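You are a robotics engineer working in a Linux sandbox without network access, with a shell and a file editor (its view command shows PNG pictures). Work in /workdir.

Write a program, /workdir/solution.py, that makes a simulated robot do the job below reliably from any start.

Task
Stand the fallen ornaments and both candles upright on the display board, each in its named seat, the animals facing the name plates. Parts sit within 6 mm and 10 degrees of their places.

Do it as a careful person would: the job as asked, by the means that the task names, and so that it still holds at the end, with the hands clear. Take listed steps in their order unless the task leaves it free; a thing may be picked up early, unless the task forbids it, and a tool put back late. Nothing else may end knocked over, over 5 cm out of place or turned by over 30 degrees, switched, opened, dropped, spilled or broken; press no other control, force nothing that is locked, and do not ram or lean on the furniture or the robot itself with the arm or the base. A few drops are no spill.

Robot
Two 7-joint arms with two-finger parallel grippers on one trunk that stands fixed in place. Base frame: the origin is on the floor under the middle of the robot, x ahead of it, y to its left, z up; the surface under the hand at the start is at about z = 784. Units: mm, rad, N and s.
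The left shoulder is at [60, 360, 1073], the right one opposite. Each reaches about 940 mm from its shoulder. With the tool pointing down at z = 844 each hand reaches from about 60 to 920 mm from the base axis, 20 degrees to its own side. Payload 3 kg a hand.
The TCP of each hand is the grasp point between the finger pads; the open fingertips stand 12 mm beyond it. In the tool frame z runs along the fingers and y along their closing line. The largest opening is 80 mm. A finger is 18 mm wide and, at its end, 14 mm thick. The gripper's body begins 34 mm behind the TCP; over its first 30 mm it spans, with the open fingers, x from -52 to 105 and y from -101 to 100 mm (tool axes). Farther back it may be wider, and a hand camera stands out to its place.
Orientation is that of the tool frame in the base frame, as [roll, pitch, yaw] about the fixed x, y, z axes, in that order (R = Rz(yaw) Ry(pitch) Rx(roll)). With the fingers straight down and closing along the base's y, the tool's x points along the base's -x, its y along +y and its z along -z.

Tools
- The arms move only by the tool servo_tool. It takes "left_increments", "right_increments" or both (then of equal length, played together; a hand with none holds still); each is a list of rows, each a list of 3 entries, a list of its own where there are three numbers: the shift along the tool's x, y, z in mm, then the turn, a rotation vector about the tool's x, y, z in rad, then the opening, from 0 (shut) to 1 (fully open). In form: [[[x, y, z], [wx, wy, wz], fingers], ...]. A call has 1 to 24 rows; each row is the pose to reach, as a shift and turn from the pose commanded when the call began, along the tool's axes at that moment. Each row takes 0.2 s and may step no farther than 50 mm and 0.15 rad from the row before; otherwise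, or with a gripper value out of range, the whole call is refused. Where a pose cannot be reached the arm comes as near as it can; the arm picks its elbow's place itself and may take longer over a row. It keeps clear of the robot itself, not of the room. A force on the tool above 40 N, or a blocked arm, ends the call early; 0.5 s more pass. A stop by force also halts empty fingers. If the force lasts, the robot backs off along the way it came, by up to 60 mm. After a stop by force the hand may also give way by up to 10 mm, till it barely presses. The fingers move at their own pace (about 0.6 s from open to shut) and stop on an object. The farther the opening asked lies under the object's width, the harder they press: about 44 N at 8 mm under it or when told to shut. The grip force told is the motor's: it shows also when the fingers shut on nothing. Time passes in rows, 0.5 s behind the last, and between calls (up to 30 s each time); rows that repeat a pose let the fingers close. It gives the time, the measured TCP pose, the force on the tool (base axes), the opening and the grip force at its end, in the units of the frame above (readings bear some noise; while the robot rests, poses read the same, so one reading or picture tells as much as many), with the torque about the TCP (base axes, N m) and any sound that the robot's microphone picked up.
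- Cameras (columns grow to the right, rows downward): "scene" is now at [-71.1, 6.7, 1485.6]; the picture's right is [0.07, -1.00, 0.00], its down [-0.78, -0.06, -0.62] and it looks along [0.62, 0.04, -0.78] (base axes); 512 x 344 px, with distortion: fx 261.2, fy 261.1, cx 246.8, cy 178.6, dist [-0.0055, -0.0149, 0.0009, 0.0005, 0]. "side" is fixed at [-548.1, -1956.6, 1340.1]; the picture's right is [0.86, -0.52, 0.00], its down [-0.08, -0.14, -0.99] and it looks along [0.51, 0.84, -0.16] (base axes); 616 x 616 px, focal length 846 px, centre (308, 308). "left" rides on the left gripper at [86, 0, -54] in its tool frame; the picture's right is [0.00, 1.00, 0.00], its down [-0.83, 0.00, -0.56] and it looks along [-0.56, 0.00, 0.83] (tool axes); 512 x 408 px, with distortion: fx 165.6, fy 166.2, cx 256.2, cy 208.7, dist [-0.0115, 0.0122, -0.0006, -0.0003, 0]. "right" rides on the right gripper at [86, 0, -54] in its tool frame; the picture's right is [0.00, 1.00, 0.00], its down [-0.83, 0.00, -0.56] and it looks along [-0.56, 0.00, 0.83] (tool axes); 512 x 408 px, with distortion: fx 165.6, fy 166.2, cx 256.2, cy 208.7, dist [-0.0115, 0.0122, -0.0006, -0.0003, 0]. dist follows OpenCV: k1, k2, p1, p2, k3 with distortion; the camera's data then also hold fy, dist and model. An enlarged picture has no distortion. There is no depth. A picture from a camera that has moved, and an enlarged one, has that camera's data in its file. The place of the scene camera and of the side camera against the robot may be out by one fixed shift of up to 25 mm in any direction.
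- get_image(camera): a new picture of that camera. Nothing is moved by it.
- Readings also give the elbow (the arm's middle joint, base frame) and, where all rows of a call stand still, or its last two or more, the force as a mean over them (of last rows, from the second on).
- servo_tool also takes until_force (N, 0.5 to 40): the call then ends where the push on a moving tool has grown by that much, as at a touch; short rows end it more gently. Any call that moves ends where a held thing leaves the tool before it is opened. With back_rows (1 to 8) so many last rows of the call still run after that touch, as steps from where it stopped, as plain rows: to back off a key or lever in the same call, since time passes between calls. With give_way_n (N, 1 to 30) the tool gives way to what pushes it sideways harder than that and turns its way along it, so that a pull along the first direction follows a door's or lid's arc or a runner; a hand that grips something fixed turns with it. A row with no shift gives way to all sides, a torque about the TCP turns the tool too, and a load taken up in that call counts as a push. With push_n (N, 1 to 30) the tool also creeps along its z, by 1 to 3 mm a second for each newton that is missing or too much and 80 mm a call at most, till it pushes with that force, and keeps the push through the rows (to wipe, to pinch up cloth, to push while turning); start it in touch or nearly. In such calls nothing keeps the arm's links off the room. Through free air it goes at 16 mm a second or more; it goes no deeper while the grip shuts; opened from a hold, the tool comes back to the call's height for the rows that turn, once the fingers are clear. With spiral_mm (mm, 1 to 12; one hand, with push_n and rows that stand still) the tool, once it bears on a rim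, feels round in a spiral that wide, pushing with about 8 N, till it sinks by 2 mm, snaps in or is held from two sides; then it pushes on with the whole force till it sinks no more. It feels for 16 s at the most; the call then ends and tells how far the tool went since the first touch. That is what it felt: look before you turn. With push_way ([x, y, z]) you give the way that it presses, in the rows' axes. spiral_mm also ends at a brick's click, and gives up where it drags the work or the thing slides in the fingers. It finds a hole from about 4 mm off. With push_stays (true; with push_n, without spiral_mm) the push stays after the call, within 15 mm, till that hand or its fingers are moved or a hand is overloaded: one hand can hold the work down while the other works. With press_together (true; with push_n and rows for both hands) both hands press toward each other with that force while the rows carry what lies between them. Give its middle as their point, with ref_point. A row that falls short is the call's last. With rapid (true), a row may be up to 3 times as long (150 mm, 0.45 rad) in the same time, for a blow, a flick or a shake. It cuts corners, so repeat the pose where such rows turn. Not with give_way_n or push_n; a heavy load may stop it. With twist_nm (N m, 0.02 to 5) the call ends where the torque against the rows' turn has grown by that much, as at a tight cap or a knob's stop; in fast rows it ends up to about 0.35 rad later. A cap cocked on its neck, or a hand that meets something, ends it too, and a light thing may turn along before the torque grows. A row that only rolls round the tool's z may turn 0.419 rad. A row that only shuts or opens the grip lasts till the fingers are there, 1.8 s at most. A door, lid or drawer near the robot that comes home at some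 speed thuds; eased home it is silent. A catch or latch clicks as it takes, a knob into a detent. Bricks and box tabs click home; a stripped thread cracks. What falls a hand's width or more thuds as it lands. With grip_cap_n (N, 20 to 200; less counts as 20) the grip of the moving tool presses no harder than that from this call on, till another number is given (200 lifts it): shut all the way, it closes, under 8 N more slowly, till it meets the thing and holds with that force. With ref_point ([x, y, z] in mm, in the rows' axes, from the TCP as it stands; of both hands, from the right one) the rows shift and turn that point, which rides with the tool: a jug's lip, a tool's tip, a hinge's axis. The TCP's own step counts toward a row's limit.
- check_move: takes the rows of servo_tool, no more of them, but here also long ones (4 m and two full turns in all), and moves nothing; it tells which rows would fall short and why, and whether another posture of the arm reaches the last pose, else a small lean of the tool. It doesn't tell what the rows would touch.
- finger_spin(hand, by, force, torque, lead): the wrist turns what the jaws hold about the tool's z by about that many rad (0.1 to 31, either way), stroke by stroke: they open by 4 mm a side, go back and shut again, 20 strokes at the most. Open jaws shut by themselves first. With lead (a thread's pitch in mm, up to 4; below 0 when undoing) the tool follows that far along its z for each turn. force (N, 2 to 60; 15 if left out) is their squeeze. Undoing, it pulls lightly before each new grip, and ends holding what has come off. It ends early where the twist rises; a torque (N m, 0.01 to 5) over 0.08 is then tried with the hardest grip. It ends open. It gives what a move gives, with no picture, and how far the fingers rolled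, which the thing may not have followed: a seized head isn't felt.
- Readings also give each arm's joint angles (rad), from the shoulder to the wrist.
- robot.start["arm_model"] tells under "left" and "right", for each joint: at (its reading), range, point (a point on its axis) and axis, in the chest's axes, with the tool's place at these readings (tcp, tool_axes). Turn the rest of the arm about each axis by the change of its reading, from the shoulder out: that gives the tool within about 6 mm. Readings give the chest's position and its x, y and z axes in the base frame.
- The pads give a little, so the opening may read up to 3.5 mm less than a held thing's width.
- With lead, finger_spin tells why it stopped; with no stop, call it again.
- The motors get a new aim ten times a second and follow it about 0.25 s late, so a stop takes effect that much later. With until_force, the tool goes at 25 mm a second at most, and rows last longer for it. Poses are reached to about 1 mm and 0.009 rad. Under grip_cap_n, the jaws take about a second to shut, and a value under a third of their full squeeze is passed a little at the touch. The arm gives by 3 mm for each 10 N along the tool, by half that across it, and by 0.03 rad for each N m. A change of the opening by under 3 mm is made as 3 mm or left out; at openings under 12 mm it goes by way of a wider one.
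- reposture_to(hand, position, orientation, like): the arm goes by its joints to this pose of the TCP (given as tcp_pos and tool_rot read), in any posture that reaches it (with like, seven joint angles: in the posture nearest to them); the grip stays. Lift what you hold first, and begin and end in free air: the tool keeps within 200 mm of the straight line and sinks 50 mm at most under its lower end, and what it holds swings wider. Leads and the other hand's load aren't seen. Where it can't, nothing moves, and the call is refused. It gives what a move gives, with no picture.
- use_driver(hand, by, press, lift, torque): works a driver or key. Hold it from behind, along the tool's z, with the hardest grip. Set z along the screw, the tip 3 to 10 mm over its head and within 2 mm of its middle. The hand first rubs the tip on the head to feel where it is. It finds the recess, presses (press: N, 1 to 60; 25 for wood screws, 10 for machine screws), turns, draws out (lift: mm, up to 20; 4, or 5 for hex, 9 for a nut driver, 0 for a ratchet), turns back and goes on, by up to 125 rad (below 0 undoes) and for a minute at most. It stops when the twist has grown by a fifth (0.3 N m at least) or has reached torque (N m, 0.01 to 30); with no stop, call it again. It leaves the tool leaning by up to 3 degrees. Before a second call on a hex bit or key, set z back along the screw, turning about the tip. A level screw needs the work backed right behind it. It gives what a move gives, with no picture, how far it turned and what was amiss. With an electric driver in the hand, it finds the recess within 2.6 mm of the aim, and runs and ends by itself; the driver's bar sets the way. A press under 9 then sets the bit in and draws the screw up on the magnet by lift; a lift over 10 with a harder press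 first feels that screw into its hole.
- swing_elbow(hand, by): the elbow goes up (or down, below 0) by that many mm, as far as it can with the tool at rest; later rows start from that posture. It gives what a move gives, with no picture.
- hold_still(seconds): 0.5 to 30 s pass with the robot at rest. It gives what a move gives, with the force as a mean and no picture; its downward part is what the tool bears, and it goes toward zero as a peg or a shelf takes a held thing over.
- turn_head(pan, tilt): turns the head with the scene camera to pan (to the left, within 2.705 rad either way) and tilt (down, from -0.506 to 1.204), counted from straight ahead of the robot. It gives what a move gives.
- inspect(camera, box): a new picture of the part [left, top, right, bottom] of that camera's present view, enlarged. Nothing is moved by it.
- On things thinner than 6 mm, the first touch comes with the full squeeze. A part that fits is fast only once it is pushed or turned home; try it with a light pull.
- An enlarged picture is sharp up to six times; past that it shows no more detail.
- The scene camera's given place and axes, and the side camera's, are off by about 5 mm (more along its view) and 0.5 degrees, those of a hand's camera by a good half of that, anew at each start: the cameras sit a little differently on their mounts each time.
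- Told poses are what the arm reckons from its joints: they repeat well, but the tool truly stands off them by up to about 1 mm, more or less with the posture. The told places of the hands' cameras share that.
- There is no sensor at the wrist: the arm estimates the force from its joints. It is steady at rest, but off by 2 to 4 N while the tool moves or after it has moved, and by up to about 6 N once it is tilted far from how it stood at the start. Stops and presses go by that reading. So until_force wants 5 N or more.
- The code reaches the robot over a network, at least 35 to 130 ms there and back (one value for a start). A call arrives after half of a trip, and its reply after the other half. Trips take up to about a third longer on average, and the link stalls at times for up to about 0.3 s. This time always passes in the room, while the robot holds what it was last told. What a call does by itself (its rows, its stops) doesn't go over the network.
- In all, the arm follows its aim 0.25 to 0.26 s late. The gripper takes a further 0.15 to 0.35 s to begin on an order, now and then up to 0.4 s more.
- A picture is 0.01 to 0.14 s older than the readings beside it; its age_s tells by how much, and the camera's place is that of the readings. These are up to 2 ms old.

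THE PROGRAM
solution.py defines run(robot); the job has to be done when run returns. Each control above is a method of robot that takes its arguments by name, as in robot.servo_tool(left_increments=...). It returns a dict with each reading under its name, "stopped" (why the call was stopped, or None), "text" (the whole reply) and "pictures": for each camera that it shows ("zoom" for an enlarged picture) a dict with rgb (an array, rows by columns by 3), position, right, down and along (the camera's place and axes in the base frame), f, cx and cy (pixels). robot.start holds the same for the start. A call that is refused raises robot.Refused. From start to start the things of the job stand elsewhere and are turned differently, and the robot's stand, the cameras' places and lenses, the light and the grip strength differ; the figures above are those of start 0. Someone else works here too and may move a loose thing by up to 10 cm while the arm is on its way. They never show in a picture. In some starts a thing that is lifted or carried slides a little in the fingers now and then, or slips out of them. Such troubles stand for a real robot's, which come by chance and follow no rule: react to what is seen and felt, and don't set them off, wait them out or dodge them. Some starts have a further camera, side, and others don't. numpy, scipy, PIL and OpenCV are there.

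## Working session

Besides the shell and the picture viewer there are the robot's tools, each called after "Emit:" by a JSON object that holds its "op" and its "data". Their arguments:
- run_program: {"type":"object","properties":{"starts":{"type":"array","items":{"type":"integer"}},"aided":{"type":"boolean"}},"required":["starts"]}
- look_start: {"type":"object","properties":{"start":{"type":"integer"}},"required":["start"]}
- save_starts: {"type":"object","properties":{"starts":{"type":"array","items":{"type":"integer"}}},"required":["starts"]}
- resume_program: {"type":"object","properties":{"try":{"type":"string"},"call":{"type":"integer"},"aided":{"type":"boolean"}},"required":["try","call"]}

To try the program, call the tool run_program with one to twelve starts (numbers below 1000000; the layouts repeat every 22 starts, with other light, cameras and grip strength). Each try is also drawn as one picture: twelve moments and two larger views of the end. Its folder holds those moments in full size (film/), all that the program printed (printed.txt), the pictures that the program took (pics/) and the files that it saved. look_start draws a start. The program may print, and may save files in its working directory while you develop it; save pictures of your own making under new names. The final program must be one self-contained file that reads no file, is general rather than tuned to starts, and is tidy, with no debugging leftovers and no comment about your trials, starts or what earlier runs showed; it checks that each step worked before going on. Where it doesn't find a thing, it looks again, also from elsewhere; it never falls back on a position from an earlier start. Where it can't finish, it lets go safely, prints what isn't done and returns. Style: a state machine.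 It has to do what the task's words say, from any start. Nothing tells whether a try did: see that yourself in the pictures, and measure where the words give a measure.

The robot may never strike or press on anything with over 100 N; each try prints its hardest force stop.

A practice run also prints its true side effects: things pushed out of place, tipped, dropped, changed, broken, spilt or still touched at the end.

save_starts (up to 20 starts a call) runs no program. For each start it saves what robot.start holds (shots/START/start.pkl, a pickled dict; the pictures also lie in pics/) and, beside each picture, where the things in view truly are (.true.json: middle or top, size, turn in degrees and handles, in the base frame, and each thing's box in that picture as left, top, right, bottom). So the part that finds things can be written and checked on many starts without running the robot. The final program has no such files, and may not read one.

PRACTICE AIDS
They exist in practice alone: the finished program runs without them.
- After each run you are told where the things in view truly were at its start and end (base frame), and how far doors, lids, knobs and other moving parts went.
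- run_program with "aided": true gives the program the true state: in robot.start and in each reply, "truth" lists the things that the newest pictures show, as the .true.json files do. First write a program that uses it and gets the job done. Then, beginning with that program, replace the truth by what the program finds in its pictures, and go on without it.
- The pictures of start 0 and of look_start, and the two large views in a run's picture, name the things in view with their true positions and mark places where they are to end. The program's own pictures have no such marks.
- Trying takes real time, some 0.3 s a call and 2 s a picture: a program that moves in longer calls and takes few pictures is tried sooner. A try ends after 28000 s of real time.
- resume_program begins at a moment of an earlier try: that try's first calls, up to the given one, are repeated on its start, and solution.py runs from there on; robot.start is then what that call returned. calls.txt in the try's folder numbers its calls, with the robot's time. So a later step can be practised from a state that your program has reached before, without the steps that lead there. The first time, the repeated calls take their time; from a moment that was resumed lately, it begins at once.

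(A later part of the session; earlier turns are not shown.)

```bash
cd /workdir && cat src/40_hand.py src/50_camera.py
```

```text
# -------------------------------------------------------------------- motion

HOMES = ((310, 420, 1080), (240, 600, 1130))
TRAVEL_MARGIN = 22.0
FREE_GAP = 18.0
LONGEST_HOP = 0.9
TOUCH_N, PULL_N, FIRM_N, GRIP_N = 7.0, 15.0, 14.0, 40.0


class Hand:
    """One arm with its gripper: readings, planned travel and guarded straight moves."""

    def __init__(self, cell, name):
        start = cell.robot.start
        self.cell, self.name = cell, name
        self.arm = Arm(start["arm_model"][name], pose(np.array(start["chest axes"]).T, start["chest position"]))
        self.fingers = min(1.0, start[name + "_width"] / OPENING)
        self.load = self.grasp = None
        self.travelled, self.shunned, self.barred = 0.0, np.zeros((0, 7)), []
        self.random = np.random.default_rng(0)
        joints, costs = self.arm.postures(np.array([hanging((x, math.copysign(y, self.arm.shoulder[1]), z)) for x, y, z in HOMES]))
        self.homes = joints[np.arange(len(HOMES)), costs.argmin(1)]

    def reading(self, key):
        return self.cell.readings[f"{self.name}_{key}"]

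    @property
    def tool(self):
        return pose(Rotation.from_euler("xyz", self.reading("tool_rot")).as_matrix(), self.reading("tcp_pos"))

    @property
    def joints(self):
        return np.array(self.reading("joint angles"))

    @property
    def width(self):
        return self.reading("width")

    @property
    def other(self):
        return self.cell.hands[HANDS[1 - HANDS.index(self.name)]]

    @property
    def load_pose(self):
        return self.tool @ inverse(self.grasp.tool)

    @property
    def lost_load(self):
        return self.load is not None and self.width < 0.5 * min(self.load.shape.least_width, self.grasp.width)

    def load_balls(self):
        return self.grasp.carried(self.load.shape) if self.load else None

    def solid(self, joints=None, opening=None, gripper=True):
        """Boxes and balls of this arm, as an obstacle to the other one."""
        tools, links = self.arm.outline((self.joints if joints is None else joints)[None])
        balls = [links[0], self.arm.column, move_balls(tools[0], WRIST_BALLS)]
        if not gripper:
            return [], balls
        if self.load:
            balls.append(move_balls(tools[0], self.load_balls()))
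        return Gripper.at(self.width if opening is None else opening).boxes.moved(tools[0]), balls

    def gap(self, joints, obstacles, opening, load=None):
        """Clearance of the whole arm and of a load (balls in the tool frame) at each posture."""
        tools, links = self.arm.outline(joints)
        gap = np.minimum(obstacles.hand_gap(tools, opening), obstacles.ball_gap(links))
        gap = np.minimum(gap, ball_gaps(move_balls(tools, Gripper.at(opening).points[::3]), self.arm.column))
        if load is not None:
            gap = np.minimum(gap, np.minimum(obstacles.ball_gap(move_balls(tools, load)), self.arm.load_gap(tools, links, load)))
        return gap

    def way_free(self, a, b, obstacles, margin):
        joints = np.linspace(a, b, int(np.abs(b - a).max() / 0.045) + 2)
        if self.barred and cdist(joints, self.barred, "chebyshev").min() < 0.06:
            return False
        load = self.load_balls()
        return all((self.gap(part, obstacles, self.width, load) >= margin(part)).all()
                   for part in (joints[2::5], joints) if len(part))

    def detours(self, start, goal, count, spread):
        """Postures that put the tool above or beside its straight way."""
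        mix = np.clip(self.random.uniform(-0.2, 1.2, (count, 1)), 0, 1)
        joints = start + (goal - start) * mix + self.random.normal(0, spread, (count, 7))
        tools = self.arm.outline(np.vstack([start, goal, joints]))[0]
        offsets = self.random.uniform((-200, -120, 0), (80, 120, 300), (count, 3)) * self.random.random((count, 1)) ** 0.7
        tools[2:, :3, 3] = tools[0, :3, 3] + (tools[1, :3, 3] - tools[0, :3, 3]) * mix + offsets
        joints, found = self.arm.refine(tools[2:], joints, 12, False)
        return joints[found]

    def find_way(self, goal, obstacles):
        """Postures to pass on a clear way to the goal: a lazily checked road map. Only its ends may be tight."""
        def margin(joints):
            widening = tight + 80 * np.abs(joints[:, None] - ends).max(2)
            return np.minimum(widening.min(1), np.clip(tight.min(), room, TRAVEL_MARGIN))

        start, load, room = self.joints, self.load_balls(), TRAVEL_MARGIN
        ends = np.array([start, goal])
        tight = self.gap(ends, obstacles, self.width, load)
        if tight[1] < -5:
            raise Trouble(f"the {self.name} hand's goal is not clear")
        tight -= 0.25 * np.abs(tight) + 1
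        if self.way_free(start, goal, obstacles, margin):
            return [goal]
        for count, spread, room in ((50, 0.05, TRAVEL_MARGIN), (120, 0.25, 12), (240, 0.6, 3)):
            nodes = np.vstack([ends, self.detours(start, goal, count, spread)])
            gaps = self.gap(nodes, obstacles, self.width, load)
            usable = (gaps > margin(nodes) + 3) | (np.arange(len(nodes)) < 2)
            nodes, toll = nodes[usable], np.maximum(0, 50 - gaps[usable]) / 100
            height = self.arm.outline(nodes)[0][:, 2, 3]
            toll += (height - height.min()) / (250 if self.load else 1000)
            length = cdist(*[nodes * (1.5, 1.5, 1, 1.2, 0.7, 0.7, 0.4)] * 2) + 0.2 + (toll[:, None] + toll[None]) / 2
            checked = set()
            for _ in range(3 * count):
                total, before = dijkstra(length, indices=0, return_predecessors=True)
                if not np.isfinite(total[1]):
                    break
                way = [1]
                while way[0] != 0:
                    way.insert(0, before[way[0]])
                for a, b in zip(way, way[1:]):
                    if (a, b) not in checked and not self.way_free(nodes[a], nodes[b], obstacles, margin):
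                        length[a, b] = length[b, a] = 0
                        break
                    checked.add((a, b))
                else:
                    return list(nodes[way[1:]])
        raise Trouble(f"no clear way for the {self.name} hand")

    def hop(self, a, b, tool=None):
        """Goes from posture to posture, in pieces so short that the tool stays near the straight line of each.

        Returns False if the arm has taken another posture on the way.
        """
        tools = self.arm.outline(np.linspace(a, b, 11))[0]
        places, target = tools[:, :3, 3], tools[-1] if tool is None else tool
        astray = np.linalg.norm(places - np.linspace(places[0], places[-1], 11), axis=1).max()
        if astray < 100 and places[:, 2].min() > places[[0, -1], 2].min() - 30 and np.abs(b - a)[:6].max() < LONGEST_HOP:
            try:
                self.check(self.cell.call("reposture_to", hand=self.name, position=target[:3, 3].tolist(),
                                          orientation=euler(target[:3, :3]), like=b.tolist()))
                if departs(self.tool, target, 8, 5):
                    raise Trouble(f"the {self.name} hand did not arrive")
                return np.abs(self.joints - b).max() < 0.3
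            except Refusal:
                if np.abs(b - a).max() < 0.3:
                    self.line(target)
                    return np.abs(self.joints - b).max() < 0.3
        return self.hop(a, (a + b) / 2) and self.hop((a + b) / 2, b, tool)

    def travel(self, goal, tool=None):
        """Goes through free air to a posture. If that fails, the goal is shunned and the way on is barred."""
        self.withdraw()
        self.travelled, self.cell.cameras[self.name].anchor = self.cell.readings["time_s"], None
        target, way = self.arm.outline(goal[None])[0][0] if tool is None else tool, []
        try:
            for _ in range(4):
                way = [self.joints] + self.find_way(goal, self.cell.obstacles(self))
                while len(way) > 1 and self.hop(way[0], way[1], tool if len(way) == 2 else None):
                    way.pop(0)
                if len(way) == 1 or not departs(self.tool, target, 8, 5):
                    self.barred.clear()
                    return
            raise Trouble(f"the {self.name} arm does not keep to its way")
        except Trouble:
            self.shunned = np.vstack([self.shunned, goal])
            if not way:
                self.barred.clear()
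            elif np.abs(way[1] - self.joints).max() > 0.2:
                self.barred.append(self.joints + 0.12 * (way[1] - self.joints) / np.abs(way[1] - self.joints).max())
            raise

    def park(self):
        """Takes the hand to the first of its homes that the things on the table leave room for."""
        self.home = self.homes[np.minimum(self.gap(self.homes, self.cell.obstacles(), self.width), 5).argmax()]
        if np.abs(self.joints - self.home).max() > 0.15:
            self.travel(self.home)

    def check(self, reply):
        if self.load and "left the tool" in (reply["stopped"] or ""):
            self.shut()
        if self.lost_load:
            raise Trouble(f"the {self.load.name} slipped out of the {self.name} hand")
        if reply["stopped"]:
            raise Trouble(reply["stopped"])

    def line(self, target, step=25.0, touch=None):
        """Moves straight to the target. With touch (N) it ends at a touch, and then returns True."""
        options = {"until_force": touch} if touch else {}
        for _ in range(4):
            change = inverse(self.tool) @ target
            shift, spin = change[:3, 3], rotvec(change[:3, :3])
            count = max(1, math.ceil(max(np.linalg.norm(shift) / step, np.linalg.norm(spin) / 0.1)))
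            rows = [[(shift * k / count).tolist(), (spin * k / count).tolist(), self.fingers]
                    for k in range(1, min(count, 24) + 1)]
            reply = self.cell.call("servo_tool", **{self.name + "_increments": rows}, **options)
            if touch and "as much as was asked" in (reply["stopped"] or ""):
                self.check({"stopped": None})
                return True
            self.check(reply)
            if not departs(self.tool, target, 3, 2):
                break
        if departs(self.tool, target, 6, 3):
            raise Trouble(f"the {self.name} hand fell short")
        return False

    def feel(self, target, step=4.0):
        """Moves toward the target until a touch that recurs at once. Returns how far it is from the target."""
        for attempt in range(5):
            before = self.tool
            if not self.line(target, step, TOUCH_N) or (attempt and difference(before, self.tool)[0] < 2):
                break
        return difference(self.tool, target)[0]

    def withdraw(self):
        """Leaves a tight place by the straight ways that have the most room. A load first rises above the board."""
        obstacles, load = self.cell.obstacles(self), self.load_balls()
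        for _ in range(5):
            low = self.load and self.load.shape.lowest(self.load_pose) < self.cell.board[2, 3] + 4
            if not low and self.gap(self.joints[None], obstacles, self.width, load)[0] > FREE_GAP:
                return
            tool, options = self.tool, []
            back, inward = -tool[:3, 2], unit((self.arm.shoulder - tool[:3, 3]) * (1, 0.3, 0))
            ways = [Z, Z + 0.4 * inward, Z + inward]
            if load is None or back[2] > 0.3:
                ways += [back, back + Z, 3 * back + Z, back + inward]
            for way, toll in zip(unit(ways), (0, 0.1, 0.2, 0.05, 0.1, 0.1, 0.2)):
                tools = np.array([shifted(tool, way * distance) for distance in (3, 8, 15, 22, 30, 40, 50)[:5 if low else 7]])
                path = self.arm.follow(self.joints, tools)
                if path is not None:
                    options.append((np.exp(-self.gap(path, obstacles, self.width, load) / 8).sum() + toll, tools[-1]))
            if not options:
                return
            self.line((options[0] if low else min(options, key=lambda one: one[0]))[1], 6, PULL_N)

    def settle(self, target):
        """Moves straight to the target and takes out the error that remains."""
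        for _ in range(3):
            if departs(self.tool, target, 0.35, 0.25):
                self.line(target)

    def open(self, opening):
        self.fingers = float(np.clip(opening / OPENING, 0, 1))
        for _ in range(3):
            if abs(self.width - self.fingers * OPENING) > 2:
                self.cell.call("servo_tool", **{self.name + "_increments": [[[0, 0, 0], [0, 0, 0], self.fingers]]})

    def shut(self):
        self.fingers = 0.0
        for _ in range(3):
            self.cell.call("servo_tool", grip_cap_n=GRIP_N, **{self.name + "_increments": [[[0, 0, 0], [0, 0, 0], 0.0]]})
            if self.reading("gripper_force") > FIRM_N:
                break
        return self.width


# ------------------------------------------------------------------- cameras

# A tone is (brightness against the picture's median, redness, blueness), all logarithmic: mean and spread.
TABLE_TONE = np.array([0, 0.01, -0.11])
COLOURS = {
    "ochre": ((-0.3, 0.27, -0.75), (0.5, 0.08, 0.18)), "brown": ((-0.9, 0.43, -0.45), (0.4, 0.09, 0.13)),
    "gold": ((-0.1, 0.25, -0.68), (0.6, 0.12, 0.22)), "orange": ((-0.1, 0.76, -0.85), (0.5, 0.17, 0.2)),
    "green": ((-0.3, -0.42, -0.23), (0.45, 0.09, 0.09)), "slate": ((-0.35, -0.09, 0.05), (0.4, 0.045, 0.05)),
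    "black": ((-1.3, -0.02, -0.02), (0.3, 0.07, 0.07)), "white": ((0.4, -0.04, -0.01), (0.45, 0.035, 0.04)),
    "grey": ((-0.4, -0.05, -0.01), (0.4, 0.035, 0.04)), "leaf": ((-0.7, -0.35, -0.6), (0.6, 0.2, 0.3)),
    "pale": ((0.5, 0.01, -0.1), (0.4, 0.06, 0.12)), "blossom": ((-0.3, 0.7, 0.6), (0.8, 0.35, 0.3))}
OUTWARD_MIXES = {"gold": (0, -1, 2), "pale": (0, 1, -2), "band": (-1, 0, 0), "foot": (-1, -1, 0)}
SURROUNDINGS = (
    ((0, 0.01, -0.1), (0.45, 0.035, 0.045)),      # table and tray
    ((-0.2, 0.22, -0.18), (0.4, 0.08, 0.07)),     # wood
    ((-0.4, -0.2, -0.12), (0.4, 0.06, 0.05)),     # felt
    ((0.5, 0.08, -0.32), (0.4, 0.05, 0.08)),      # name plates
    ((0, 0, -0.2), (1.5, 0.8, 0.8)))              # anything else


def camera_frame(picture):
    axes = np.array([picture["right"], picture["down"], picture["along"]]).T
    return pose(Rotation.from_matrix(axes).as_matrix(), picture["position"])


def edge_strength(steps, mixes):
    """How strong the edges are that have these steps in their tones.

    Only a rise of an edge's mix of the tones counts; where the mix is all zero, any change does.
    """
    return np.where(mixes.any(-1), np.maximum((steps * mixes).sum(-1), 0), np.linalg.norm(steps * (1, 2.5, 2), axis=-1))


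class View:
    """An undistorted picture, with the parts of the robot that stood in its way."""

    def __init__(self, camera, picture, boxes, balls):
        self.camera, self.boxes, self.balls = camera, Boxes(boxes), balls
        self.told = camera_frame(picture)
        self.focal, self.middle = picture["f"], np.array([picture["cx"], picture["cy"]]) - 0.5
        self.size = np.array(picture["rgb"].shape[1::-1])
        red, green, blue = np.log(cv2.GaussianBlur(picture["rgb"].astype(np.float32), (0, 0), 0.8) + 10).transpose(2, 0, 1)
        self.tones = np.dstack([(red + green + blue) / 3, red - green, blue - green])
        self.tints = {}

    def tint(self, colour):
        """The chance that each pixel shows this colour and not the surroundings."""
        def likelihood(mean, spread):
            return np.exp(-0.5 * (((tones - mean) / spread) ** 2).sum(2)) / np.prod(spread)

        if colour not in self.tints:
            tones = cv2.resize(self.tones, None, fx=0.5, fy=0.5, interpolation=cv2.INTER_AREA) - self.camera.cast
            tones[..., 0] -= np.median(tones[..., 0])
            tones = np.maximum(tones, (-1.4, -0.7, -0.9))
            own = likelihood(*COLOURS[colour])
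            chance = own / (own + sum(likelihood(*other) for other in SURROUNDINGS))
            self.tints[colour] = cv2.resize(chance.astype(np.float32), tuple(self.size))
        return self.tints[colour]

    def plant(self):
        return self.tint("leaf") + self.tint("blossom")

    def greyness(self):
        hues = (self.tones - self.camera.cast)[..., 1:] - (0, -0.05)
        return np.exp(-0.5 * np.square(np.square(hues / (0.14, 0.22))).sum(2)).astype(np.float32)

    @property
    def frame(self):
        return self.told @ self.camera.error

    @property
    def eye(self):
        return self.frame[:3, 3]

    @property
    def distance(self):
        """About how far off the table is in the middle of the picture."""
        return (self.eye[2] - TABLE_HEIGHT - 20) / max(-self.frame[2, 2], 0.4)

    def pixels(self, points):
        seen = apply(inverse(self.frame), points.reshape(-1, 3))
        pixels = seen[:, :2] / np.maximum(seen[:, 2:], 1e-3) * self.focal + self.middle
        return pixels.reshape(points.shape[:-1] + (2,))

    def rays(self, pixels):
        return unit(np.insert((pixels - self.middle) / self.focal, 2, 1, axis=-1)) @ self.frame[:3, :3].T

    def inside(self, points):
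        pixels = self.pixels(points)
        return ((pixels > 1) & (pixels < self.size - 2)).all(-1)

    def sample(self, image, points):
        """The image's values at a grid of points (rows, columns, 3)."""
        pixels = np.clip(self.pixels(points), -9, 9999).astype(np.float32)
        return cv2.remap(image, pixels[..., 0], pixels[..., 1], cv2.INTER_LINEAR, borderMode=cv2.BORDER_REPLICATE)

    def sees(self, points, screens=()):
        """Which points are in the picture and hidden neither by the robot nor by the given balls."""
        flat, eye = points.reshape(-1, 3), self.eye
        hidden = screened(eye, flat, np.vstack([self.balls, *screens])) | self.boxes.cut(eye, flat, 1.5)
        return (self.inside(flat) & ~hidden).reshape(points.shape[:-1])

    def open_field(self, distance, screens):
        """An image that is 1 where nothing hides what lies at this distance."""
        pixels = np.dstack(np.meshgrid(*[np.arange(1.5, length, 4) for length in self.size]))
        field = cv2.resize(self.sees(self.eye + self.rays(pixels) * distance, screens).astype(np.float32), tuple(self.size))
        return np.pad(field[1:-1, 1:-1], 1)

    def edges(self, points, normals, reach, mixes, grey_box=False):
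        """How far along each normal the nearest clear edge lies, and how clear it is (0 to 1).

        The faint edges of a grey box are averaged along their length, and count only where it is grey within.
        """
        pixel = np.linalg.norm(points - self.eye, axis=1).mean() / self.focal
        step = max(0.2, pixel / 2)
        count = math.ceil(reach / step) + 4
        offsets = np.arange(-count, count + 1) * step
        rays = points[:, None] + normals[:, None] * offsets[:, None]
        slopes = ndimage.gaussian_filter1d(self.sample(self.tones, rays), 2, axis=1, order=1) * 5
        if grey_box:
            within = self.sample(self.greyness, rays - normals[:, None] * max(1, 2 * pixel))
            slopes = 1.5 * ndimage.gaussian_filter1d(slopes, 2.5, axis=0) * ndimage.gaussian_filter1d(within, 1, axis=0)[..., None]
        strength = edge_strength(slopes, mixes[:, None])
        best = (strength * np.exp(-0.5 * (offsets / reach) ** 2))[:, 4:-4].argmax(1) + 4
        before, peak, after = (strength[np.arange(len(points)), best + k] for k in (-1, 0, 1))
        found = offsets[best] + step * np.clip(0.5 * (before - after) / np.minimum(before - 2 * peak + after, -1e-9), -1, 1)
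        usable = self.inside(rays[:, [0, -1]]).all(1) & (np.abs(found) < reach)
        return found, np.minimum(peak / 0.15, 1) * usable


class Camera:
    """The head's camera or a hand's, with the error of its mount as far as that is known."""

    def __init__(self, cell, name):
        self.cell, self.name, self.hand = cell, name, cell.hands.get(name)
        self.error, self.cast, self.anchor = np.eye(4), np.zeros(3), None
        self.adopt(cell.robot.start["pictures"][name])

    def adopt(self, picture):
        self.mount = inverse(self.hand.tool) @ camera_frame(picture) if self.hand else camera_frame(picture)
        self.focal, self.middle = picture["f"], np.array([picture["cx"], picture["cy"]])
        self.size = np.array(picture["rgb"].shape[1::-1])

    @property
    def frame(self):
        return (self.hand.tool @ self.mount if self.hand else self.mount) @ self.error

    def look(self, balls=None):
        """An enlarged picture of the given balls, or the whole picture."""
        low, high = np.zeros(2), self.size
        if balls is not None:
            balls = move_balls(inverse(self.frame), np.array(balls, float).reshape(-1, 4))
            rim = (balls[:, None, :3] + balls[:, None, 3:] * np.vstack([np.eye(3), -np.eye(3)])).reshape(-1, 3)
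            pixels = np.clip(rim[:, :2] / np.maximum(rim[:, 2:], 5) * self.focal + self.middle, 0, self.size)
            half = self.size * max(1 / 12, (np.ptp(pixels, axis=0) / self.size).max() / 2)
            middle = np.clip((pixels.min(0) + pixels.max(0)) / 2, half, self.size - half)
            low, high = middle - half, middle + half
        reply = self.cell.call("inspect", camera=self.name, box=[int(round(edge)) for edge in (*low, *high)])
        boxes, balls = [], []
        for hand in self.cell.hands.values():
            gripper = Gripper.at(hand.width)
            boxes += (gripper.in_view if hand is self.hand else gripper.boxes).moved(hand.tool)
            balls += hand.solid(gripper=False)[1]
        return View(self, reply["pictures"]["zoom"], boxes, np.vstack(balls))


def sensitivity(frame, points, normals):
    """How far each point moves along its normal for a small twist in the given frame."""
    normals = normals @ frame[:3, :3]
    return np.hstack([normals, np.cross(apply(inverse(frame), points), normals)])


def robust(offsets, clearness, reach, worth):
    """Weights for the edges of one picture, which together count as so many independent ones."""
    weights = clearness / (1 + (offsets / (0.35 * reach)) ** 2)
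    return np.sqrt(weights * min(1.0, worth / max(weights.sum(), 1e-9)))
```

```bash
cd /workdir && cat src/52_board.py src/60_cell.py src/62_reach.py
```

```text
# --------------------------------------------------------- finding the board

WOOD_RISES, LIGHT_FALLS = np.array([0, 2.0, 0]), np.array([-0.6, 0, 0])


def border(centre, half, is_round=False):
    """Points on the border of a rectangle or circle of the board, with their outward normals."""
    if is_round:
        angles = np.arange(40) * math.pi / 20
        normals = np.column_stack([np.cos(angles), np.sin(angles), 0 * angles])
        return centre + normals * half[0], normals
    sides = [(normal, along * t) for normal, along in ((X, Y), (-X, Y), (Y, X), (-Y, X)) for t in np.linspace(-0.84, 0.84, 11)]
    normals, spread = np.array(sides).transpose(1, 0, 2)
    return centre + (normals + spread) * (*half, 0), normals


def board_edges(board, eye, seats=SEATS):
    """Borders of the name plates and of the felt that shows in the seats: points, normals and kinds of edge."""
    points, normals, kinds = [], [], []
    for seat in seats:
        rim, outward = border(seat.centre, seat.half, seat.round)
        wall_shows = ((apply(inverse(board), eye) - rim) * outward).sum(1) < 0
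        plate, around = border(np.array([PLATE_X, seat.centre[1], PLATE_Z]), PLATE_HALF)
        points += [rim - np.outer(wall_shows, Z * FELT_DEPTH), plate]
        normals += [outward, around]
        kinds += [WOOD_RISES] * len(rim) + [LIGHT_FALLS] * len(plate)
    points, normals = apply(board, np.vstack(points)), np.vstack(normals) @ board[:3, :3].T
    return points, unit(np.cross(np.cross(Z, normals), eye - points)), np.array(kinds)


def match_board(view, near, reach, yaws, cell_size, screens=()):
    """The board's frame where its drawing fits the picture best, and the correlation there."""
    def grid(half):
        x, y = np.meshgrid(*[np.arange(-n, n + 1) * cell_size for n in (half // cell_size)], indexing="ij")
        return np.dstack([x, y, 0 * x])

    drawn = grid(BOARD_HALF + 14)
    drawing = np.zeros(drawn.shape[:2] + (2,), np.float32)
    drawing[(np.abs(drawn[..., :2]) < BOARD_HALF).all(2)] = (0.4, 0.2)
    for seat in SEATS:
        offset = (drawn - seat.centre)[..., :2] / seat.half
        drawing[np.linalg.norm(offset, 2 if seat.round else np.inf, axis=2) < 1] = (-0.2, 0)
        drawing[(np.abs(drawn[..., :2] - (PLATE_X, seat.centre[1])) < PLATE_HALF).all(2)] = (0.1, 0.35)
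    ground, best = grid(BOARD_HALF + 14 + reach), (-1, None)
    for yaw in yaws:
        frame = near @ pose(turn(Z, yaw))
        points = apply(frame, ground.reshape(-1, 3)).reshape(ground.shape)
        seen = (view.sees(points, screens) if screens else view.inside(points)).astype(np.float32)
        tones = view.sample(view.tones, points)
        tones = np.dstack([tones[..., 1], -tones[..., 2] - 0.1]) * seen[..., None]
        product, energy, drawn_energy = (cv2.matchTemplate(a, b, cv2.TM_CCORR) for a, b in (
            (tones, drawing), ((tones ** 2).sum(2), np.ones_like(drawing[..., 0])), (seen, (drawing ** 2).sum(2))))
        scores = product / np.sqrt(np.abs(energy * drawn_energy) + 0.01 * (drawing ** 2).sum() ** 2)
        row, column = np.unravel_index(scores.argmax(), scores.shape)
        if scores.max() > best[0]:
            best = scores.max(), frame @ pose(None, ground[row, column] - drawn[0, 0])
    return best[1], best[0]


def calibrate(board, views, board_play, camera_play, screens=()):
    """Fits the board's frame and the cameras' errors to the edges in all views.

    A play says how far (mm, then rad) each is expected to be off. Returns the board and the share of edges met.
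    """
    cameras = list(dict.fromkeys(view.camera for view in views))
    before = [camera.error for camera in cameras]
    plays = np.concatenate([board_play] + [camera_play] * len(cameras) + [(0.6,) * 3 + (0.0003,) * 3] * len(views))
    first, change = board, np.zeros(len(plays))
    for reach in (8, 5, 3, 2, 2, 1.5):
        rows, wanted, met = [np.diag(1 / plays)], [-change / plays], []
        for number, view in enumerate(views):
            points, normals, kinds = board_edges(board, view.eye)
            seen = view.sees(points, screens)
            if seen.sum() < 12:
                continue
            points, normals = points[seen], normals[seen]
            offsets, clearness = view.edges(points, normals, reach, kinds[seen])
            row = np.zeros((len(points), len(plays)))
            row[:, :6] = sensitivity(board, points, normals)
            own = 6 * (1 + len(cameras) + number)
            for column in (6 + 6 * cameras.index(view.camera), own):
                row[:, column:column + 6] = -sensitivity(view.frame, points, normals)
            offsets -= row[:, own:own + 6] @ change[own:own + 6]
            weights = robust(offsets, clearness, reach, 80) / 0.3
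            rows.append(row * weights[:, None])
            wanted.append(offsets * weights)
            met.append((clearness > 0.5) & (np.abs(offsets) < 1))
        change += np.linalg.lstsq(np.vstack(rows), np.concatenate(wanted), rcond=None)[0]
        board = first @ twist(change[:6])
        for camera, error, part in zip(cameras, before, change[6:].reshape(-1, 6)):
            camera.error = error @ twist(part)
    return board, np.concatenate(met).mean() if met else 0.0


# ------------------------------------------------------- what the robot knows

class Thing:
    """One thing of the job. Its pose is None while it is held or has not been found."""

    def __init__(self, name):
        self.name, self.shape = name, SHAPES[name]
        self.pose = self.picked_at = self.seat = self.last_seen = None
        self.picks, self.setbacks, self.failed_grips = collections.Counter(), 0, []
        self.made_way = False

    @property
    def balls(self):
        return move_balls(self.pose, self.shape.balls)

    @property
    def centre(self):
        return apply(self.pose, self.shape.centre)


class Cell:
    """The robot with its latest readings, and the places of everything round it."""

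    def __init__(self, robot):
        self.robot, self.readings = robot, dict(robot.start)
        self.hands = {name: Hand(self, name) for name in HANDS}
        self.cameras = {name: Camera(self, name) for name in HANDS + ("scene",)}
        self.things = [Thing(name) for name in ORDER]
        self.freshener = None
        self.board = self.room = None

    def call(self, control, **arguments):
        try:
            reply = getattr(self.robot, control)(**arguments)
        except self.robot.Refused as refusal:
            raise Refusal(f"{control} was refused: {refusal}") from None
        self.readings.update(reply)
        return reply

    def park_hands(self):
        """Takes both hands out of the way, first the one that came last."""
        for hand in sorted(self.hands.values(), key=lambda hand: -hand.travelled):
            hand.park()

    def on_board(self, points):
        return (np.abs(apply(inverse(self.board), points)[..., :2]) < BOARD_HALF).all(-1)

    def in_board(self, points):
        return self.on_board(points) & (points[:, 2] < self.board[2, 3] + 1)

    def sunk(self, shape, frame):
        """How deep a thing at this pose would be in the table or in the board's wood."""
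        places, radii = apply(inverse(self.board) @ frame, shape.spheres[:, :3]), shape.spheres[:, 3]
        depths = np.minimum(radii - places[:, 2], (BOARD_HALF - np.abs(places[:, :2])).min(1))
        for seat in SEATS:
            beside = (np.abs(places - seat.centre)[:, :2] - seat.half).max(1) + radii
            depths = np.minimum(depths, np.maximum(beside, radii - places[:, 2] - POCKET_DEPTH))
        return max(depths.max(), TABLE_HEIGHT - shape.lowest(frame))

    def on_table(self, point):
        place = apply(inverse(self.room), point)[:2]
        return any((place > low).all() and (place < high).all() for low, high in TABLE_TOP)

    def ground(self, point):
        """About the height of what a thing at this place lies on."""
        return self.board[2, 3] - (2 if self.on_board(point) else BOARD_THICKNESS - 2)

    def placed(self, without=None):
        return [thing for thing in self.things if thing.pose is not None and thing is not without]

    def free_seats(self, thing):
        taken = [other.seat for other in self.things if other is not thing]
        return [seat for seat in SEATS if seat.name == thing.name and seat not in taken]

    def room_wanted(self, things, height=30, radius=35):
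        """Balls where these things lie, and one at this height over each of their free seats."""
        over_seats = np.array([(*(seat.centre + Z * height), radius) for thing in things for seat in self.free_seats(thing)])
        return np.vstack([NOTHING, move_balls(self.board, over_seats.reshape(-1, 4)), *(thing.balls for thing in things)])

    def screens(self, without=None):
        """The balls of everything that stands on the table."""
        freshener = [] if self.freshener is None else [move_balls(self.freshener, FRESHENER)]
        return [thing.balls for thing in self.placed(without)] + freshener

    def obstacles(self, hand=None, without=None, parked=False, more=()):
        """The room and the placed things, and for a given hand the other arm, as it stands or parked."""
        boxes = [(self.room, *box) for box in FURNITURE] + [(self.board, *BOARD_BOX), (np.eye(4), *ROBOT_STAND), *more]
        balls = [one + (0, 0, 0, 2) for one in self.screens(without)]
        if self.freshener is None:
            boxes.append((self.room, *BEHIND_BOARD))
        if hand:
            other_boxes, other_balls = hand.other.solid(hand.other.home if parked else None)
            boxes, balls = boxes + other_boxes, balls + other_balls
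        return Obstacles(boxes, balls)


# ------------------------------------------------------------------ reaching

class Reach:
    """A hand's way to a goal: through free air to the entry, and straight on from there.

    The planners add what it is for: the thing's place at the goal, the grasp on it and its purpose,
    the seat, or the other hand's reach to take the thing over.
    """

    def __init__(self, hand, way, joints, cost, number):
        self.hand, self.entry, self.goal = hand, way[0], way[-1]
        self.joints, self.cost, self.number = joints, cost, number
        self.place = self.grasp = self.purpose = self.seat = self.takes = None

    def enter(self):
        self.hand.travel(self.joints[0], self.entry)


def crowding(gaps, least, ample):
    """What it costs to pass this close to something; under the least gap it cannot be done."""
    return np.where(gaps < least, np.inf, 2 * (np.maximum(0, ample - gaps) / (ample - least)) ** 2)


def reaches(hand, ways, costs, obstacles, limit=192, load=NOTHING):
    """Yields those of the ways (n, k, 4, 4) that the arm can follow, roughly the cheapest first."""
    order, waiting = np.argsort(costs)[:min(limit, np.isfinite(costs).sum())], []
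    while len(order):
        batch, order = order[:24], order[24:]
        joints, effort = hand.arm.postures(ways[batch, -1])
        tools, links = hand.arm.outline(joints.reshape(-1, 7))
        effort += crowding(np.minimum(obstacles.ball_gap(links), hand.arm.load_gap(tools, links, load)), 10, 45).reshape(effort.shape)
        effort += costs[batch, None] + 0.06 * np.abs(joints - hand.joints).sum(2)
        effort += 3 * (np.abs(joints[:, :, None] - hand.shunned).max(3) < 0.4).sum(2)
        for number, postures, efforts in zip(batch, joints, effort):
            waiting += [(efforts[k], number, postures[k]) for k in np.argsort(efforts)[:min(3, np.isfinite(efforts).sum())]]
        waiting.sort(key=lambda one: one[0])
        while waiting and (not len(order) or waiting[0][0] < costs[order[0]] + 1):
            cost, number, posture = waiting.pop(0)
            path = hand.arm.follow(posture, ways[number])
            if path is None:
                continue
            tools, links = hand.arm.outline(path)
            own = ball_gaps(move_balls(tools, np.vstack([Gripper.at(OPENING).points, WRIST_BALLS])), hand.arm.column)
            if min(obstacles.ball_gap(links).min(), hand.arm.load_gap(tools, links, load).min()) > 8 and own.min() > 20:
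                waiting = [one for one in waiting if one[1] != number]
                yield Reach(hand, ways[number], path, cost, number)


def viewpoints(hand, target, attitudes, distances):
    """Tool poses from which the hand's camera looks at the target; an attitude is (yaw, lean)."""
    mount = hand.cell.cameras[hand.name].mount
    tools = [hanging((0, 0, 0), yaw, lean) for yaw, lean in attitudes]
    return np.array([shifted(tool, target - apply(tool @ mount, Z * distance)) for distance in distances for tool in tools])


def plan_view(hand, points, distance, obstacles, screens, toll, leans):
    """A reach for a clear view of the points. The toll gives the costs of the ways (n, 3) from them to the eye."""
    target = points.mean(0)
    tools = viewpoints(hand, target, itertools.product(range(0, 360, 20), leans), (distance, distance + 60, distance + 130))
    eyes = apply(tools, hand.cell.cameras[hand.name].mount[:3, 3])
    costs = crowding(obstacles.hand_gap(tools, hand.width), 20, 45) + np.linalg.norm(eyes - target, axis=1) / 120
    costs += toll(unit(eyes - target)) + [6 * screens.hide(eye, points).mean() for eye in eyes]
    return next(reaches(hand, tools[:, None], costs, obstacles), None)


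def plan_look(hand, points, distance, earlier=(), subject=None):
    """A reach for a view from above, and from another side than the earlier eyes had."""
    def toll(ways):
        apart = np.arccos(np.clip(ways @ unit(np.reshape(earlier, (-1, 3)) - points.mean(0)).T, -1, 1)) / DEG
        return np.maximum(0, 0.7 - ways[:, 2]) * 4 + np.maximum(0, 50 - apart).sum(1) / 12

    cell = hand.cell
    leaves = [move_balls(subject.pose, subject.shape.foliage)] if subject else []
    screens = Obstacles([(np.eye(4), *ROBOT_STAND)], [hand.arm.column, *cell.screens(subject), *leaves])
    return plan_view(hand, points, distance, cell.obstacles(hand, parked=True), screens, toll, (0, 20, -20, 40))


def plan_watch(holder, goal):
    """A reach for the other hand to watch from the side while the holder sets its load down and draws back."""
    cell, shape, tools = holder.cell, holder.load.shape, np.array([shifted(goal, Z * 16), goal, backed(goal, 35), backed(goal, 70)])
    path, room = holder.arm.follow(holder.joints, tools), cell.obstacles(holder.other)
    if path is None:
        return None
    solids = [holder.solid(joints, holder.grasp.opening) for joints in path]
    swaying = holder.arm.outline(path)[1].reshape(-1, 4) + (0, 0, 0, 18)
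    obstacles = Obstacles(room.boxes.boxes + [box for boxes, _ in solids for box in boxes],
                          [room.balls, swaying] + [one for _, balls in solids for one in balls[1:]])
    frame = tools[0] @ inverse(holder.grasp.tool)
    screens = Obstacles(solids[0][0], holder.solid(path[0], gripper=False)[1] + cell.screens() + [move_balls(frame, shape.foliage)])
    return plan_view(holder.other, shape.landmarks(frame), 200, obstacles, screens,
                     lambda ways: 5 * (1 - np.abs(ways @ goal[:3, 1])), (0, 15, 30, 42))
```

```bash
cd /workdir && cat src/70_plans.py
```

```text
# ------------------------------------------------------------------ planning

APPROACH, HOVER = 70.0, 45.0
SEAT_LEAN, POT_SEAT_LEAN = 41, 86
STANDING_HEADROOM, LONGEST_DROP = 6.0, 10.0
PURPOSES = {"seat": 0.0, "stand": 3.0, "pass": 3.5, "lay": 14.0, "clear": 0.0, "shift": 0.0}
FINGER_ROOM, POT_ROOM, AMPLE_POT_ROOM = 25.0, 40.0, 130.0
MEETING_PLACES = ((405, 0, 885), (385, 0, 915), (385, 0, 965), (385, 0, 1005))


def approaches(tools):
    return np.stack([backed(tools, distance) for distance in (APPROACH, 40, 15, 0)], 1)


def descents(tools):
    return np.stack([shifted(tools, Z * height) for height in (HOVER, 20, 0)], 1)


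def clearance(obstacles, tools, opening):
    """The least clearance of the hand over each row of tool poses (n, k, 4, 4)."""
    flat = tools.reshape(-1, 4, 4)
    gaps = [obstacles.hand_gap(flat[first:first + 200], opening) for first in range(0, len(flat), 200)]
    return np.concatenate(gaps).reshape(tools.shape[:2]).min(1)


def seats_directly(shape, grasp):
    return grasp.lean <= (POT_SEAT_LEAN if shape.leafy else SEAT_LEAN) and not grasp.rough


def plan_lowering(hand, thing, grasp, places, costs, room):
    """A reach that sets the held thing down at one of the places, with this much room round it."""
    cell, tools = hand.cell, places @ grasp.tool
    obstacles, ways = cell.obstacles(hand, thing, parked=True), descents(tools)
    others = np.vstack([NOTHING, *cell.screens(thing)])
    costs = costs + crowding(clearance(obstacles, np.concatenate([ways, approaches(tools)], 1), grasp.opening), 2, 10)
    costs += crowding(obstacles.hand_gap(ways[:, 0], grasp.opening), 5, 25) / 2
    for number in np.flatnonzero(np.isfinite(costs)):
        balls = move_balls(places[number], thing.shape.balls)
        costs[number] += crowding(ball_gaps(balls[None], others)[0], room, 2 * room + 10)
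        costs[number] += crowding(obstacles.ball_gap(balls[None] + (0, 0, HOVER, 0))[0], 3, 10)
    reach = next(reaches(hand, ways, costs, obstacles, 48, grasp.carried(thing.shape)), None)
    if reach:
        reach.place = places[reach.number]
    return reach


def plan_seating(hand, thing, grasp):
    """A reach that sets the held thing into a free seat of its name; the reach's seat says which."""
    cell = hand.cell
    seats, places = zip(*[(seat, place) for seat in cell.free_seats(thing) for place in seat.poses(cell.board)])
    costs = np.array([grasp.lean / 30 + 0.002 * seat.centre[1] * -np.sign(hand.arm.shoulder[1]) for seat in seats])
    reach = plan_lowering(hand, thing, grasp, np.array(places), costs, 2)
    if reach:
        reach.seat = seats[reach.number]
    return reach


def edge_costs(cell, shape, places):
    """What it costs to lay a thing down so near to the board or to the table's edge."""
    from_edge = apply(inverse(cell.room) @ places, shape.spheres[:, :3])[..., :2] - FURNITURE[0][0][:2]
    from_board = np.abs(apply(inverse(cell.board) @ places, shape.spheres[:, :3])[..., :2]) - BOARD_HALF
    overhang = np.maximum(0, FURNITURE[0][0][0] - apply(inverse(cell.room) @ places, shape.sign_centre)[:, 0] + 40)
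    return crowding(from_edge.min((1, 2)), 25, 50) + crowding(from_board.max(2).min(1), 6, 12) + overhang / 40


def plan_putting(hand, thing, grasp, rotation):
    """A reach that puts the held thing on the free table before the board, tilted as by the rotation.

    Where the fingers reach a little lower than the thing, it is let go from their height.
    """
    cell, shape = hand.cell, thing.shape
    tool = shape.resting(rotation, (0, 0, 0)) @ grasp.tool
    drop = np.clip(3 - apply(tool, Gripper.at(grasp.opening).points[:, :3])[:, 2].min(), 0, LONGEST_DROP)
    wanted = 0.28 * hand.arm.shoulder[1] - cell.room[1, 3] if shape.leafy else np.clip(cell.free_seats(thing)[0].centre[1], -120, 120)
    sites = list(itertools.product((-150, -200), range(-240, 241, 80), range(0, 360, 30)))
    places = np.array([cell.room @ shape.resting(turn(Z, yaw) @ rotation, (x, y, drop - BOARD_THICKNESS)) for x, y, yaw in sites])
    costs = np.array([abs(y - wanted) / 300 + (-150 - x) / 150 for x, y, _ in sites]) + edge_costs(cell, shape, places)
    if shape.leafy:
        wanted_room = cell.room_wanted([other for other in cell.placed(thing) if not other.seat])
        costs += np.maximum(0, AMPLE_POT_ROOM + 20 - ball_gaps(move_balls(places, shape.balls), wanted_room)) / 30
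    return plan_lowering(hand, thing, grasp, places, costs + drop / 3, 35)


def plan_laying(hand, thing, grasp, frame):
    """A reach that lays the thing on the free table as it lay at this pose; once it is held, in the best way that there is.

    One that lay on its back is tipped, so that it rolls onto its side.
    """
    shape, rotations = thing.shape, [frame[:3, :3]]
    if hand.load:
        rests = [rest @ spin[:3, :3] for rest in shape.rests if rest[2, 2] > -0.9 for spin in shape.variants(np.eye(4))]
        tipped = [frame[:3, :3] @ turn(X, roll) for roll in (22, -22) if frame[2, 2] < -0.9]
        rotations = sorted(rests, key=lambda rest: rest[2] @ grasp.tool[:3, 2])[:3] + tipped + rotations + [hand.load_pose[:3, :3]]
    return next(filter(None, (plan_putting(hand, thing, grasp, rotation) for rotation in rotations)), None)


def plan_shifting(hand, thing, grasp, frame):
    """A reach that lays the thing down as it lay at this pose, but a little farther from the others."""
    def room(places):
        return ball_gaps(move_balls(np.array(places), shape.balls), others)

    cell, shape = hand.cell, thing.shape
    others, obstacles = np.vstack([NOTHING, *cell.screens(thing)]), cell.obstacles(hand, thing, parked=True)
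    shifts = np.array([(x, side * y, 0) for x in (-5, -15, -30) for y in range(30, 81, 10) for side in (1, -1)], float)
    costs = np.linalg.norm(shifts, axis=1) / 150 + crowding(-shifts[:, 0], 0, 15) / 2
    places, halfway = (np.array([shifted(frame, cell.board[:3, :3] @ shift * part) for shift in shifts]) for part in (1, 0.5))
    ways = approaches(places @ grasp.tool)
    costs += edge_costs(cell, shape, places) + crowding(room(places), 5, 100) + np.where(room(halfway) < room([frame]), np.inf, 0)
    costs += crowding(clearance(obstacles, np.concatenate([ways, shifted(halfway @ grasp.tool, Z * 12)[:, None]], 1), grasp.opening), 1, 10)
    reach = next(reaches(hand, ways, costs, obstacles), None)
    if reach:
        reach.place = places[reach.number]
    return reach


def mutual_gaps(one, other, relative, fine=False):
    """Gaps between two grippers, for poses (n, 4, 4) of the other in the frame of the one."""
    def gaps(gripper, frames, of):
        return gripper.boxes.distance(apply(frames, (of.fine_points if fine else of.points)[:, :3])).min(1)

    return np.minimum(gaps(one, relative, other), gaps(other, inverse(relative), one))


def passing_gap(given, taken, relative):
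    """The least gap between the grippers while the taker comes in and the giver draws back."""
    coming = np.array([backed(relative, distance) for distance in (0, 12, 30, 60)])
    going = np.array([shifted(relative, Z * distance) for distance in (0, 12, 30, 60)])
    return min(mutual_gaps(Gripper.at(given.width), Gripper.at(taken.opening), coming, True).min(),
               mutual_gaps(Gripper.at(given.opening), Gripper.at(taken.width), going, True).min())


@functools.cache
def takings(shape):
    """The grasps by which a second hand may take a thing over, as tool poses in its frame."""
    options = [(grasp, variant @ grasp.tool) for grasp in shape.grasps if seats_directly(shape, grasp)
               for variant in shape.variants(np.eye(4))]
    return [grasp for grasp, _ in options], np.array([tool for _, tool in options])


@functools.cache
def partners(shape, grasp):
    """The best grasps for taking the thing from a hand that holds it like this, with what they cost."""
    grasps, tools = takings(shape)
    relative, own = inverse(grasp.tool) @ tools, np.array([other.cost + other.lean / 30 for other in grasps])
    narrowest = Gripper.at(min(other.opening for other in grasps))
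    least, found = own + crowding(mutual_gaps(Gripper.at(grasp.width), narrowest, relative), 2.5, 10), []
    for number in np.argsort(least)[:min(60, np.isfinite(least).sum())]:
        if len(found) > 3 and least[number] > found[3][0]:
            break
        other = grasps[number]
        cost = own[number] + crowding(passing_gap(grasp, other, relative[number]), 2.5, 10)
        if np.isfinite(cost):
            found = sorted(found + [(float(cost), Grasp(tools[number], other.width, other.cost))], key=lambda one: one[0])
    return found


def meeting_poses(giver, grasp, other, upright):
    """Poses of a thing between the hands, such that each hand comes from its own side and from above."""
    ahead, side = grasp.tool[:3, 2], np.sign(giver.arm.shoulder[1])
    across = unit(other.tool[:3, 2] - ahead)
    down = -Z if upright else ahead + other.tool[:3, 2]
    own = tool_pose((grasp.tool[:3, 3] + other.tool[:3, 3]) / 2, down - across * (down @ across), across)
    attitudes = list(itertools.product((0, 30, -30, 60, -60), (0, 30, 60), (0, 25, -25)))
    frames = [pose(turn(Z, yaw) @ turn(Y, -pitch) @ turn(X, roll)) @ tool_pose((0, 0, 0), -Z, Y * side) @ inverse(own)
              for yaw, pitch, roll in attitudes]
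    tolls = (0.004, 0.04, 0.02) if upright else (0.004, 0.002, 0.004)
    toppling = upright * 12 * np.maximum(0, math.cos(20 * DEG) - np.array(frames)[:, 2, 2])
    costs = [cost + place[2] / 100 for place in MEETING_PLACES for cost in np.abs(attitudes) @ tolls + toppling]
    return np.array([shifted(frame, place) for place in MEETING_PLACES for frame in frames]), np.array(costs) - min(costs)


def plan_pass(giver, thing, grasp):
    """The giver's reach to a meeting of the hands; with it comes the taker's reach."""
    cell, taker, obstacles = giver.cell, giver.other, giver.cell.obstacles(without=thing)
    seatings = [(cost, plan_seating(taker, thing, other), other) for cost, other in partners(thing.shape, grasp)[:4]]
    for seating, other in sorted([(cost + reach.cost, other) for cost, reach, other in seatings if reach], key=lambda one: one[0]):
        frames, costs = meeting_poses(giver, grasp, other, thing.shape.leafy)
        costs += crowding(obstacles.ball_gap(move_balls(frames, thing.shape.balls)), 15, 35)
        giving, taking = approaches(frames @ grasp.tool), approaches(frames @ other.tool)
        costs += crowding(np.minimum(clearance(obstacles, giving, grasp.opening), clearance(obstacles, taking, other.opening)), 15, 35)
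        clear = np.flatnonzero(np.isfinite(costs))
        for hand, ways in ((giver, giving), (taker, taking)) if len(clear) else ():
            costs[clear] += 0.7 * hand.arm.postures(ways[clear, -1])[1].min(1)
        for gives in itertools.islice(reaches(giver, giving, costs, obstacles, 24, grasp.carried(thing.shape)), 6):
            arm = giver.solid(gives.joints[-1], gripper=False)[1]
            way, arms = taking[[gives.number]], Obstacles(obstacles.boxes.boxes, [obstacles.balls, *arm])
            held = Obstacles(arms.boxes.boxes, [arms.balls, move_balls(frames[gives.number], thing.shape.foliage)])
            takes = next(reaches(taker, way, crowding(clearance(arms, way, other.opening), 8, 20), held), None)
            if takes and Obstacles([(np.eye(4), *ROBOT_STAND)], taker.solid(takes.joints[-1], gripper=False)[1]).hand_gap(
                    giving[gives.number], grasp.opening).min() > 8:
                gives.takes, takes.grasp = takes, other
                gives.cost = (gives.cost + takes.cost) / 2 + seating - seatings[0][0]
                return gives
    return None


def plan_onward(hand, thing, grasp, purpose, picked_at):
    if purpose == "seat":
        return plan_seating(hand, thing, grasp)
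    if purpose == "pass":
        return plan_pass(hand, thing, grasp)
    if purpose == "shift":
        return plan_shifting(hand, thing, grasp, picked_at)
    if purpose in ("lay", "clear"):
        return plan_laying(hand, thing, grasp, picked_at)
    return plan_putting(hand, thing, grasp, np.eye(3))


def purpose_cost(shape, grasp, purpose):
    """How ill a grasp suits a purpose: to seat the thing, stand it up, pass it on, or just to move it."""
    if purpose == "seat":
        return grasp.lean / 30 if seats_directly(shape, grasp) else np.inf
    if purpose == "stand":
        return float(crowding(grasp.headroom, STANDING_HEADROOM, 16))
    if purpose == "pass":
        return partners(shape, grasp)[0][0] if partners(shape, grasp) else np.inf
    return 4.0 * (purpose == "clear" and grasp.rough)


def pick_obstacles(cell, thing):
    """What a hand must keep clear of to grip the thing, the ground that it lies on included."""
    ground = pose(None, (*thing.centre[:2], min(thing.shape.lowest(thing.pose) + 1.5, cell.ground(thing.centre) + 3)))
    return cell.obstacles(without=thing, more=[(ground, (-70, -70, -9), (70, 70, 0))])


def pick_options(cell, thing, rough):
    """The grasps that there is room for: each with the thing's pose that it belongs to, its way in and its cost."""
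    shape, obstacles, options = thing.shape, pick_obstacles(cell, thing), []
    frames, floor = shape.variants(thing.pose), thing.shape.lowest(thing.pose)
    for grasp in [grasp for grasp in shape.grasps if rough or not grasp.rough]:
        tools = frames @ grasp.tool
        lowest = apply(tools, Gripper.at(grasp.opening).points[:, :3])[..., 2].min(1)
        options += [(grasp, frames[k], tools[k]) for k in np.flatnonzero((lowest > floor + 1) & (tools[:, 2, 2] < 0.15))]
    if not options:
        return [], [], None, np.zeros(0)
    grasps, frames, tools = zip(*options)
    ways, openings = approaches(np.array(tools)), np.array([grasp.opening for grasp in grasps])
    costs, everything = np.array([grasp.cost for grasp in grasps]), cell.obstacles()
    for failed in thing.failed_grips:
        relative = inverse(failed) @ ways[:, -1]
        costs += 3 * ((np.abs(np.einsum("nii->ni", relative)).min(1) > 0.93) & (np.linalg.norm(relative[:, :3, 3], axis=1) < 8))
    for opening in set(openings):
        same = openings == opening
        passed = np.concatenate([ways[same], shifted(ways[same, -1:], Z * 30)], 1)
        costs[same] += crowding(clearance(obstacles, passed, opening), 1, 9)
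        costs[same] += crowding(clearance(everything, ways[same, :1], opening), 4, 25) / 2
    return grasps, frames, ways, costs


def purpose_costs(shape, grasps, costs, purpose, bound):
    """The costs of the grasps with those of a purpose added. Passes are slow to judge, so only the likely ones are."""
    costs, totals = costs + PURPOSES[purpose], np.full(len(costs), np.inf)
    for number in np.argsort(costs)[:(costs < bound).sum()]:
        if purpose == "pass" and np.isfinite(totals).sum() > 24 and costs[number] > totals.min():
            break
        totals[number] = costs[number] + purpose_cost(shape, grasps[number], purpose)
    return totals


def plan_pick(cell, thing, purposes):
    """The best reach to grip the thing for one of the purposes; with it come its grasp and purpose."""
    grasps, frames, ways, costs = pick_options(cell, thing, "shift" in purposes or "clear" in purposes)
    best = None
    for purpose in purposes if np.isfinite(costs).any() else ():
        totals = purpose_costs(thing.shape, grasps, costs, purpose, best.cost if best else np.inf)
        for hand in cell.hands.values():
            tried = set()
            for reach in reaches(hand, ways, totals, cell.obstacles(hand, parked=True)):
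                grasp = grasps[reach.number]
                if len(tried) > 8 or (best and reach.cost > best.cost):
                    break
                onward = None if grasp in tried else plan_onward(hand, thing, grasp, purpose, frames[reach.number])
                tried.add(grasp)
                if onward:
                    reach.cost += onward.cost / 2
                    reach.grasp, reach.place, reach.purpose = grasp, frames[reach.number], purpose
                    best = reach if best is None or reach.cost < best.cost else best
                    break
    return best
```

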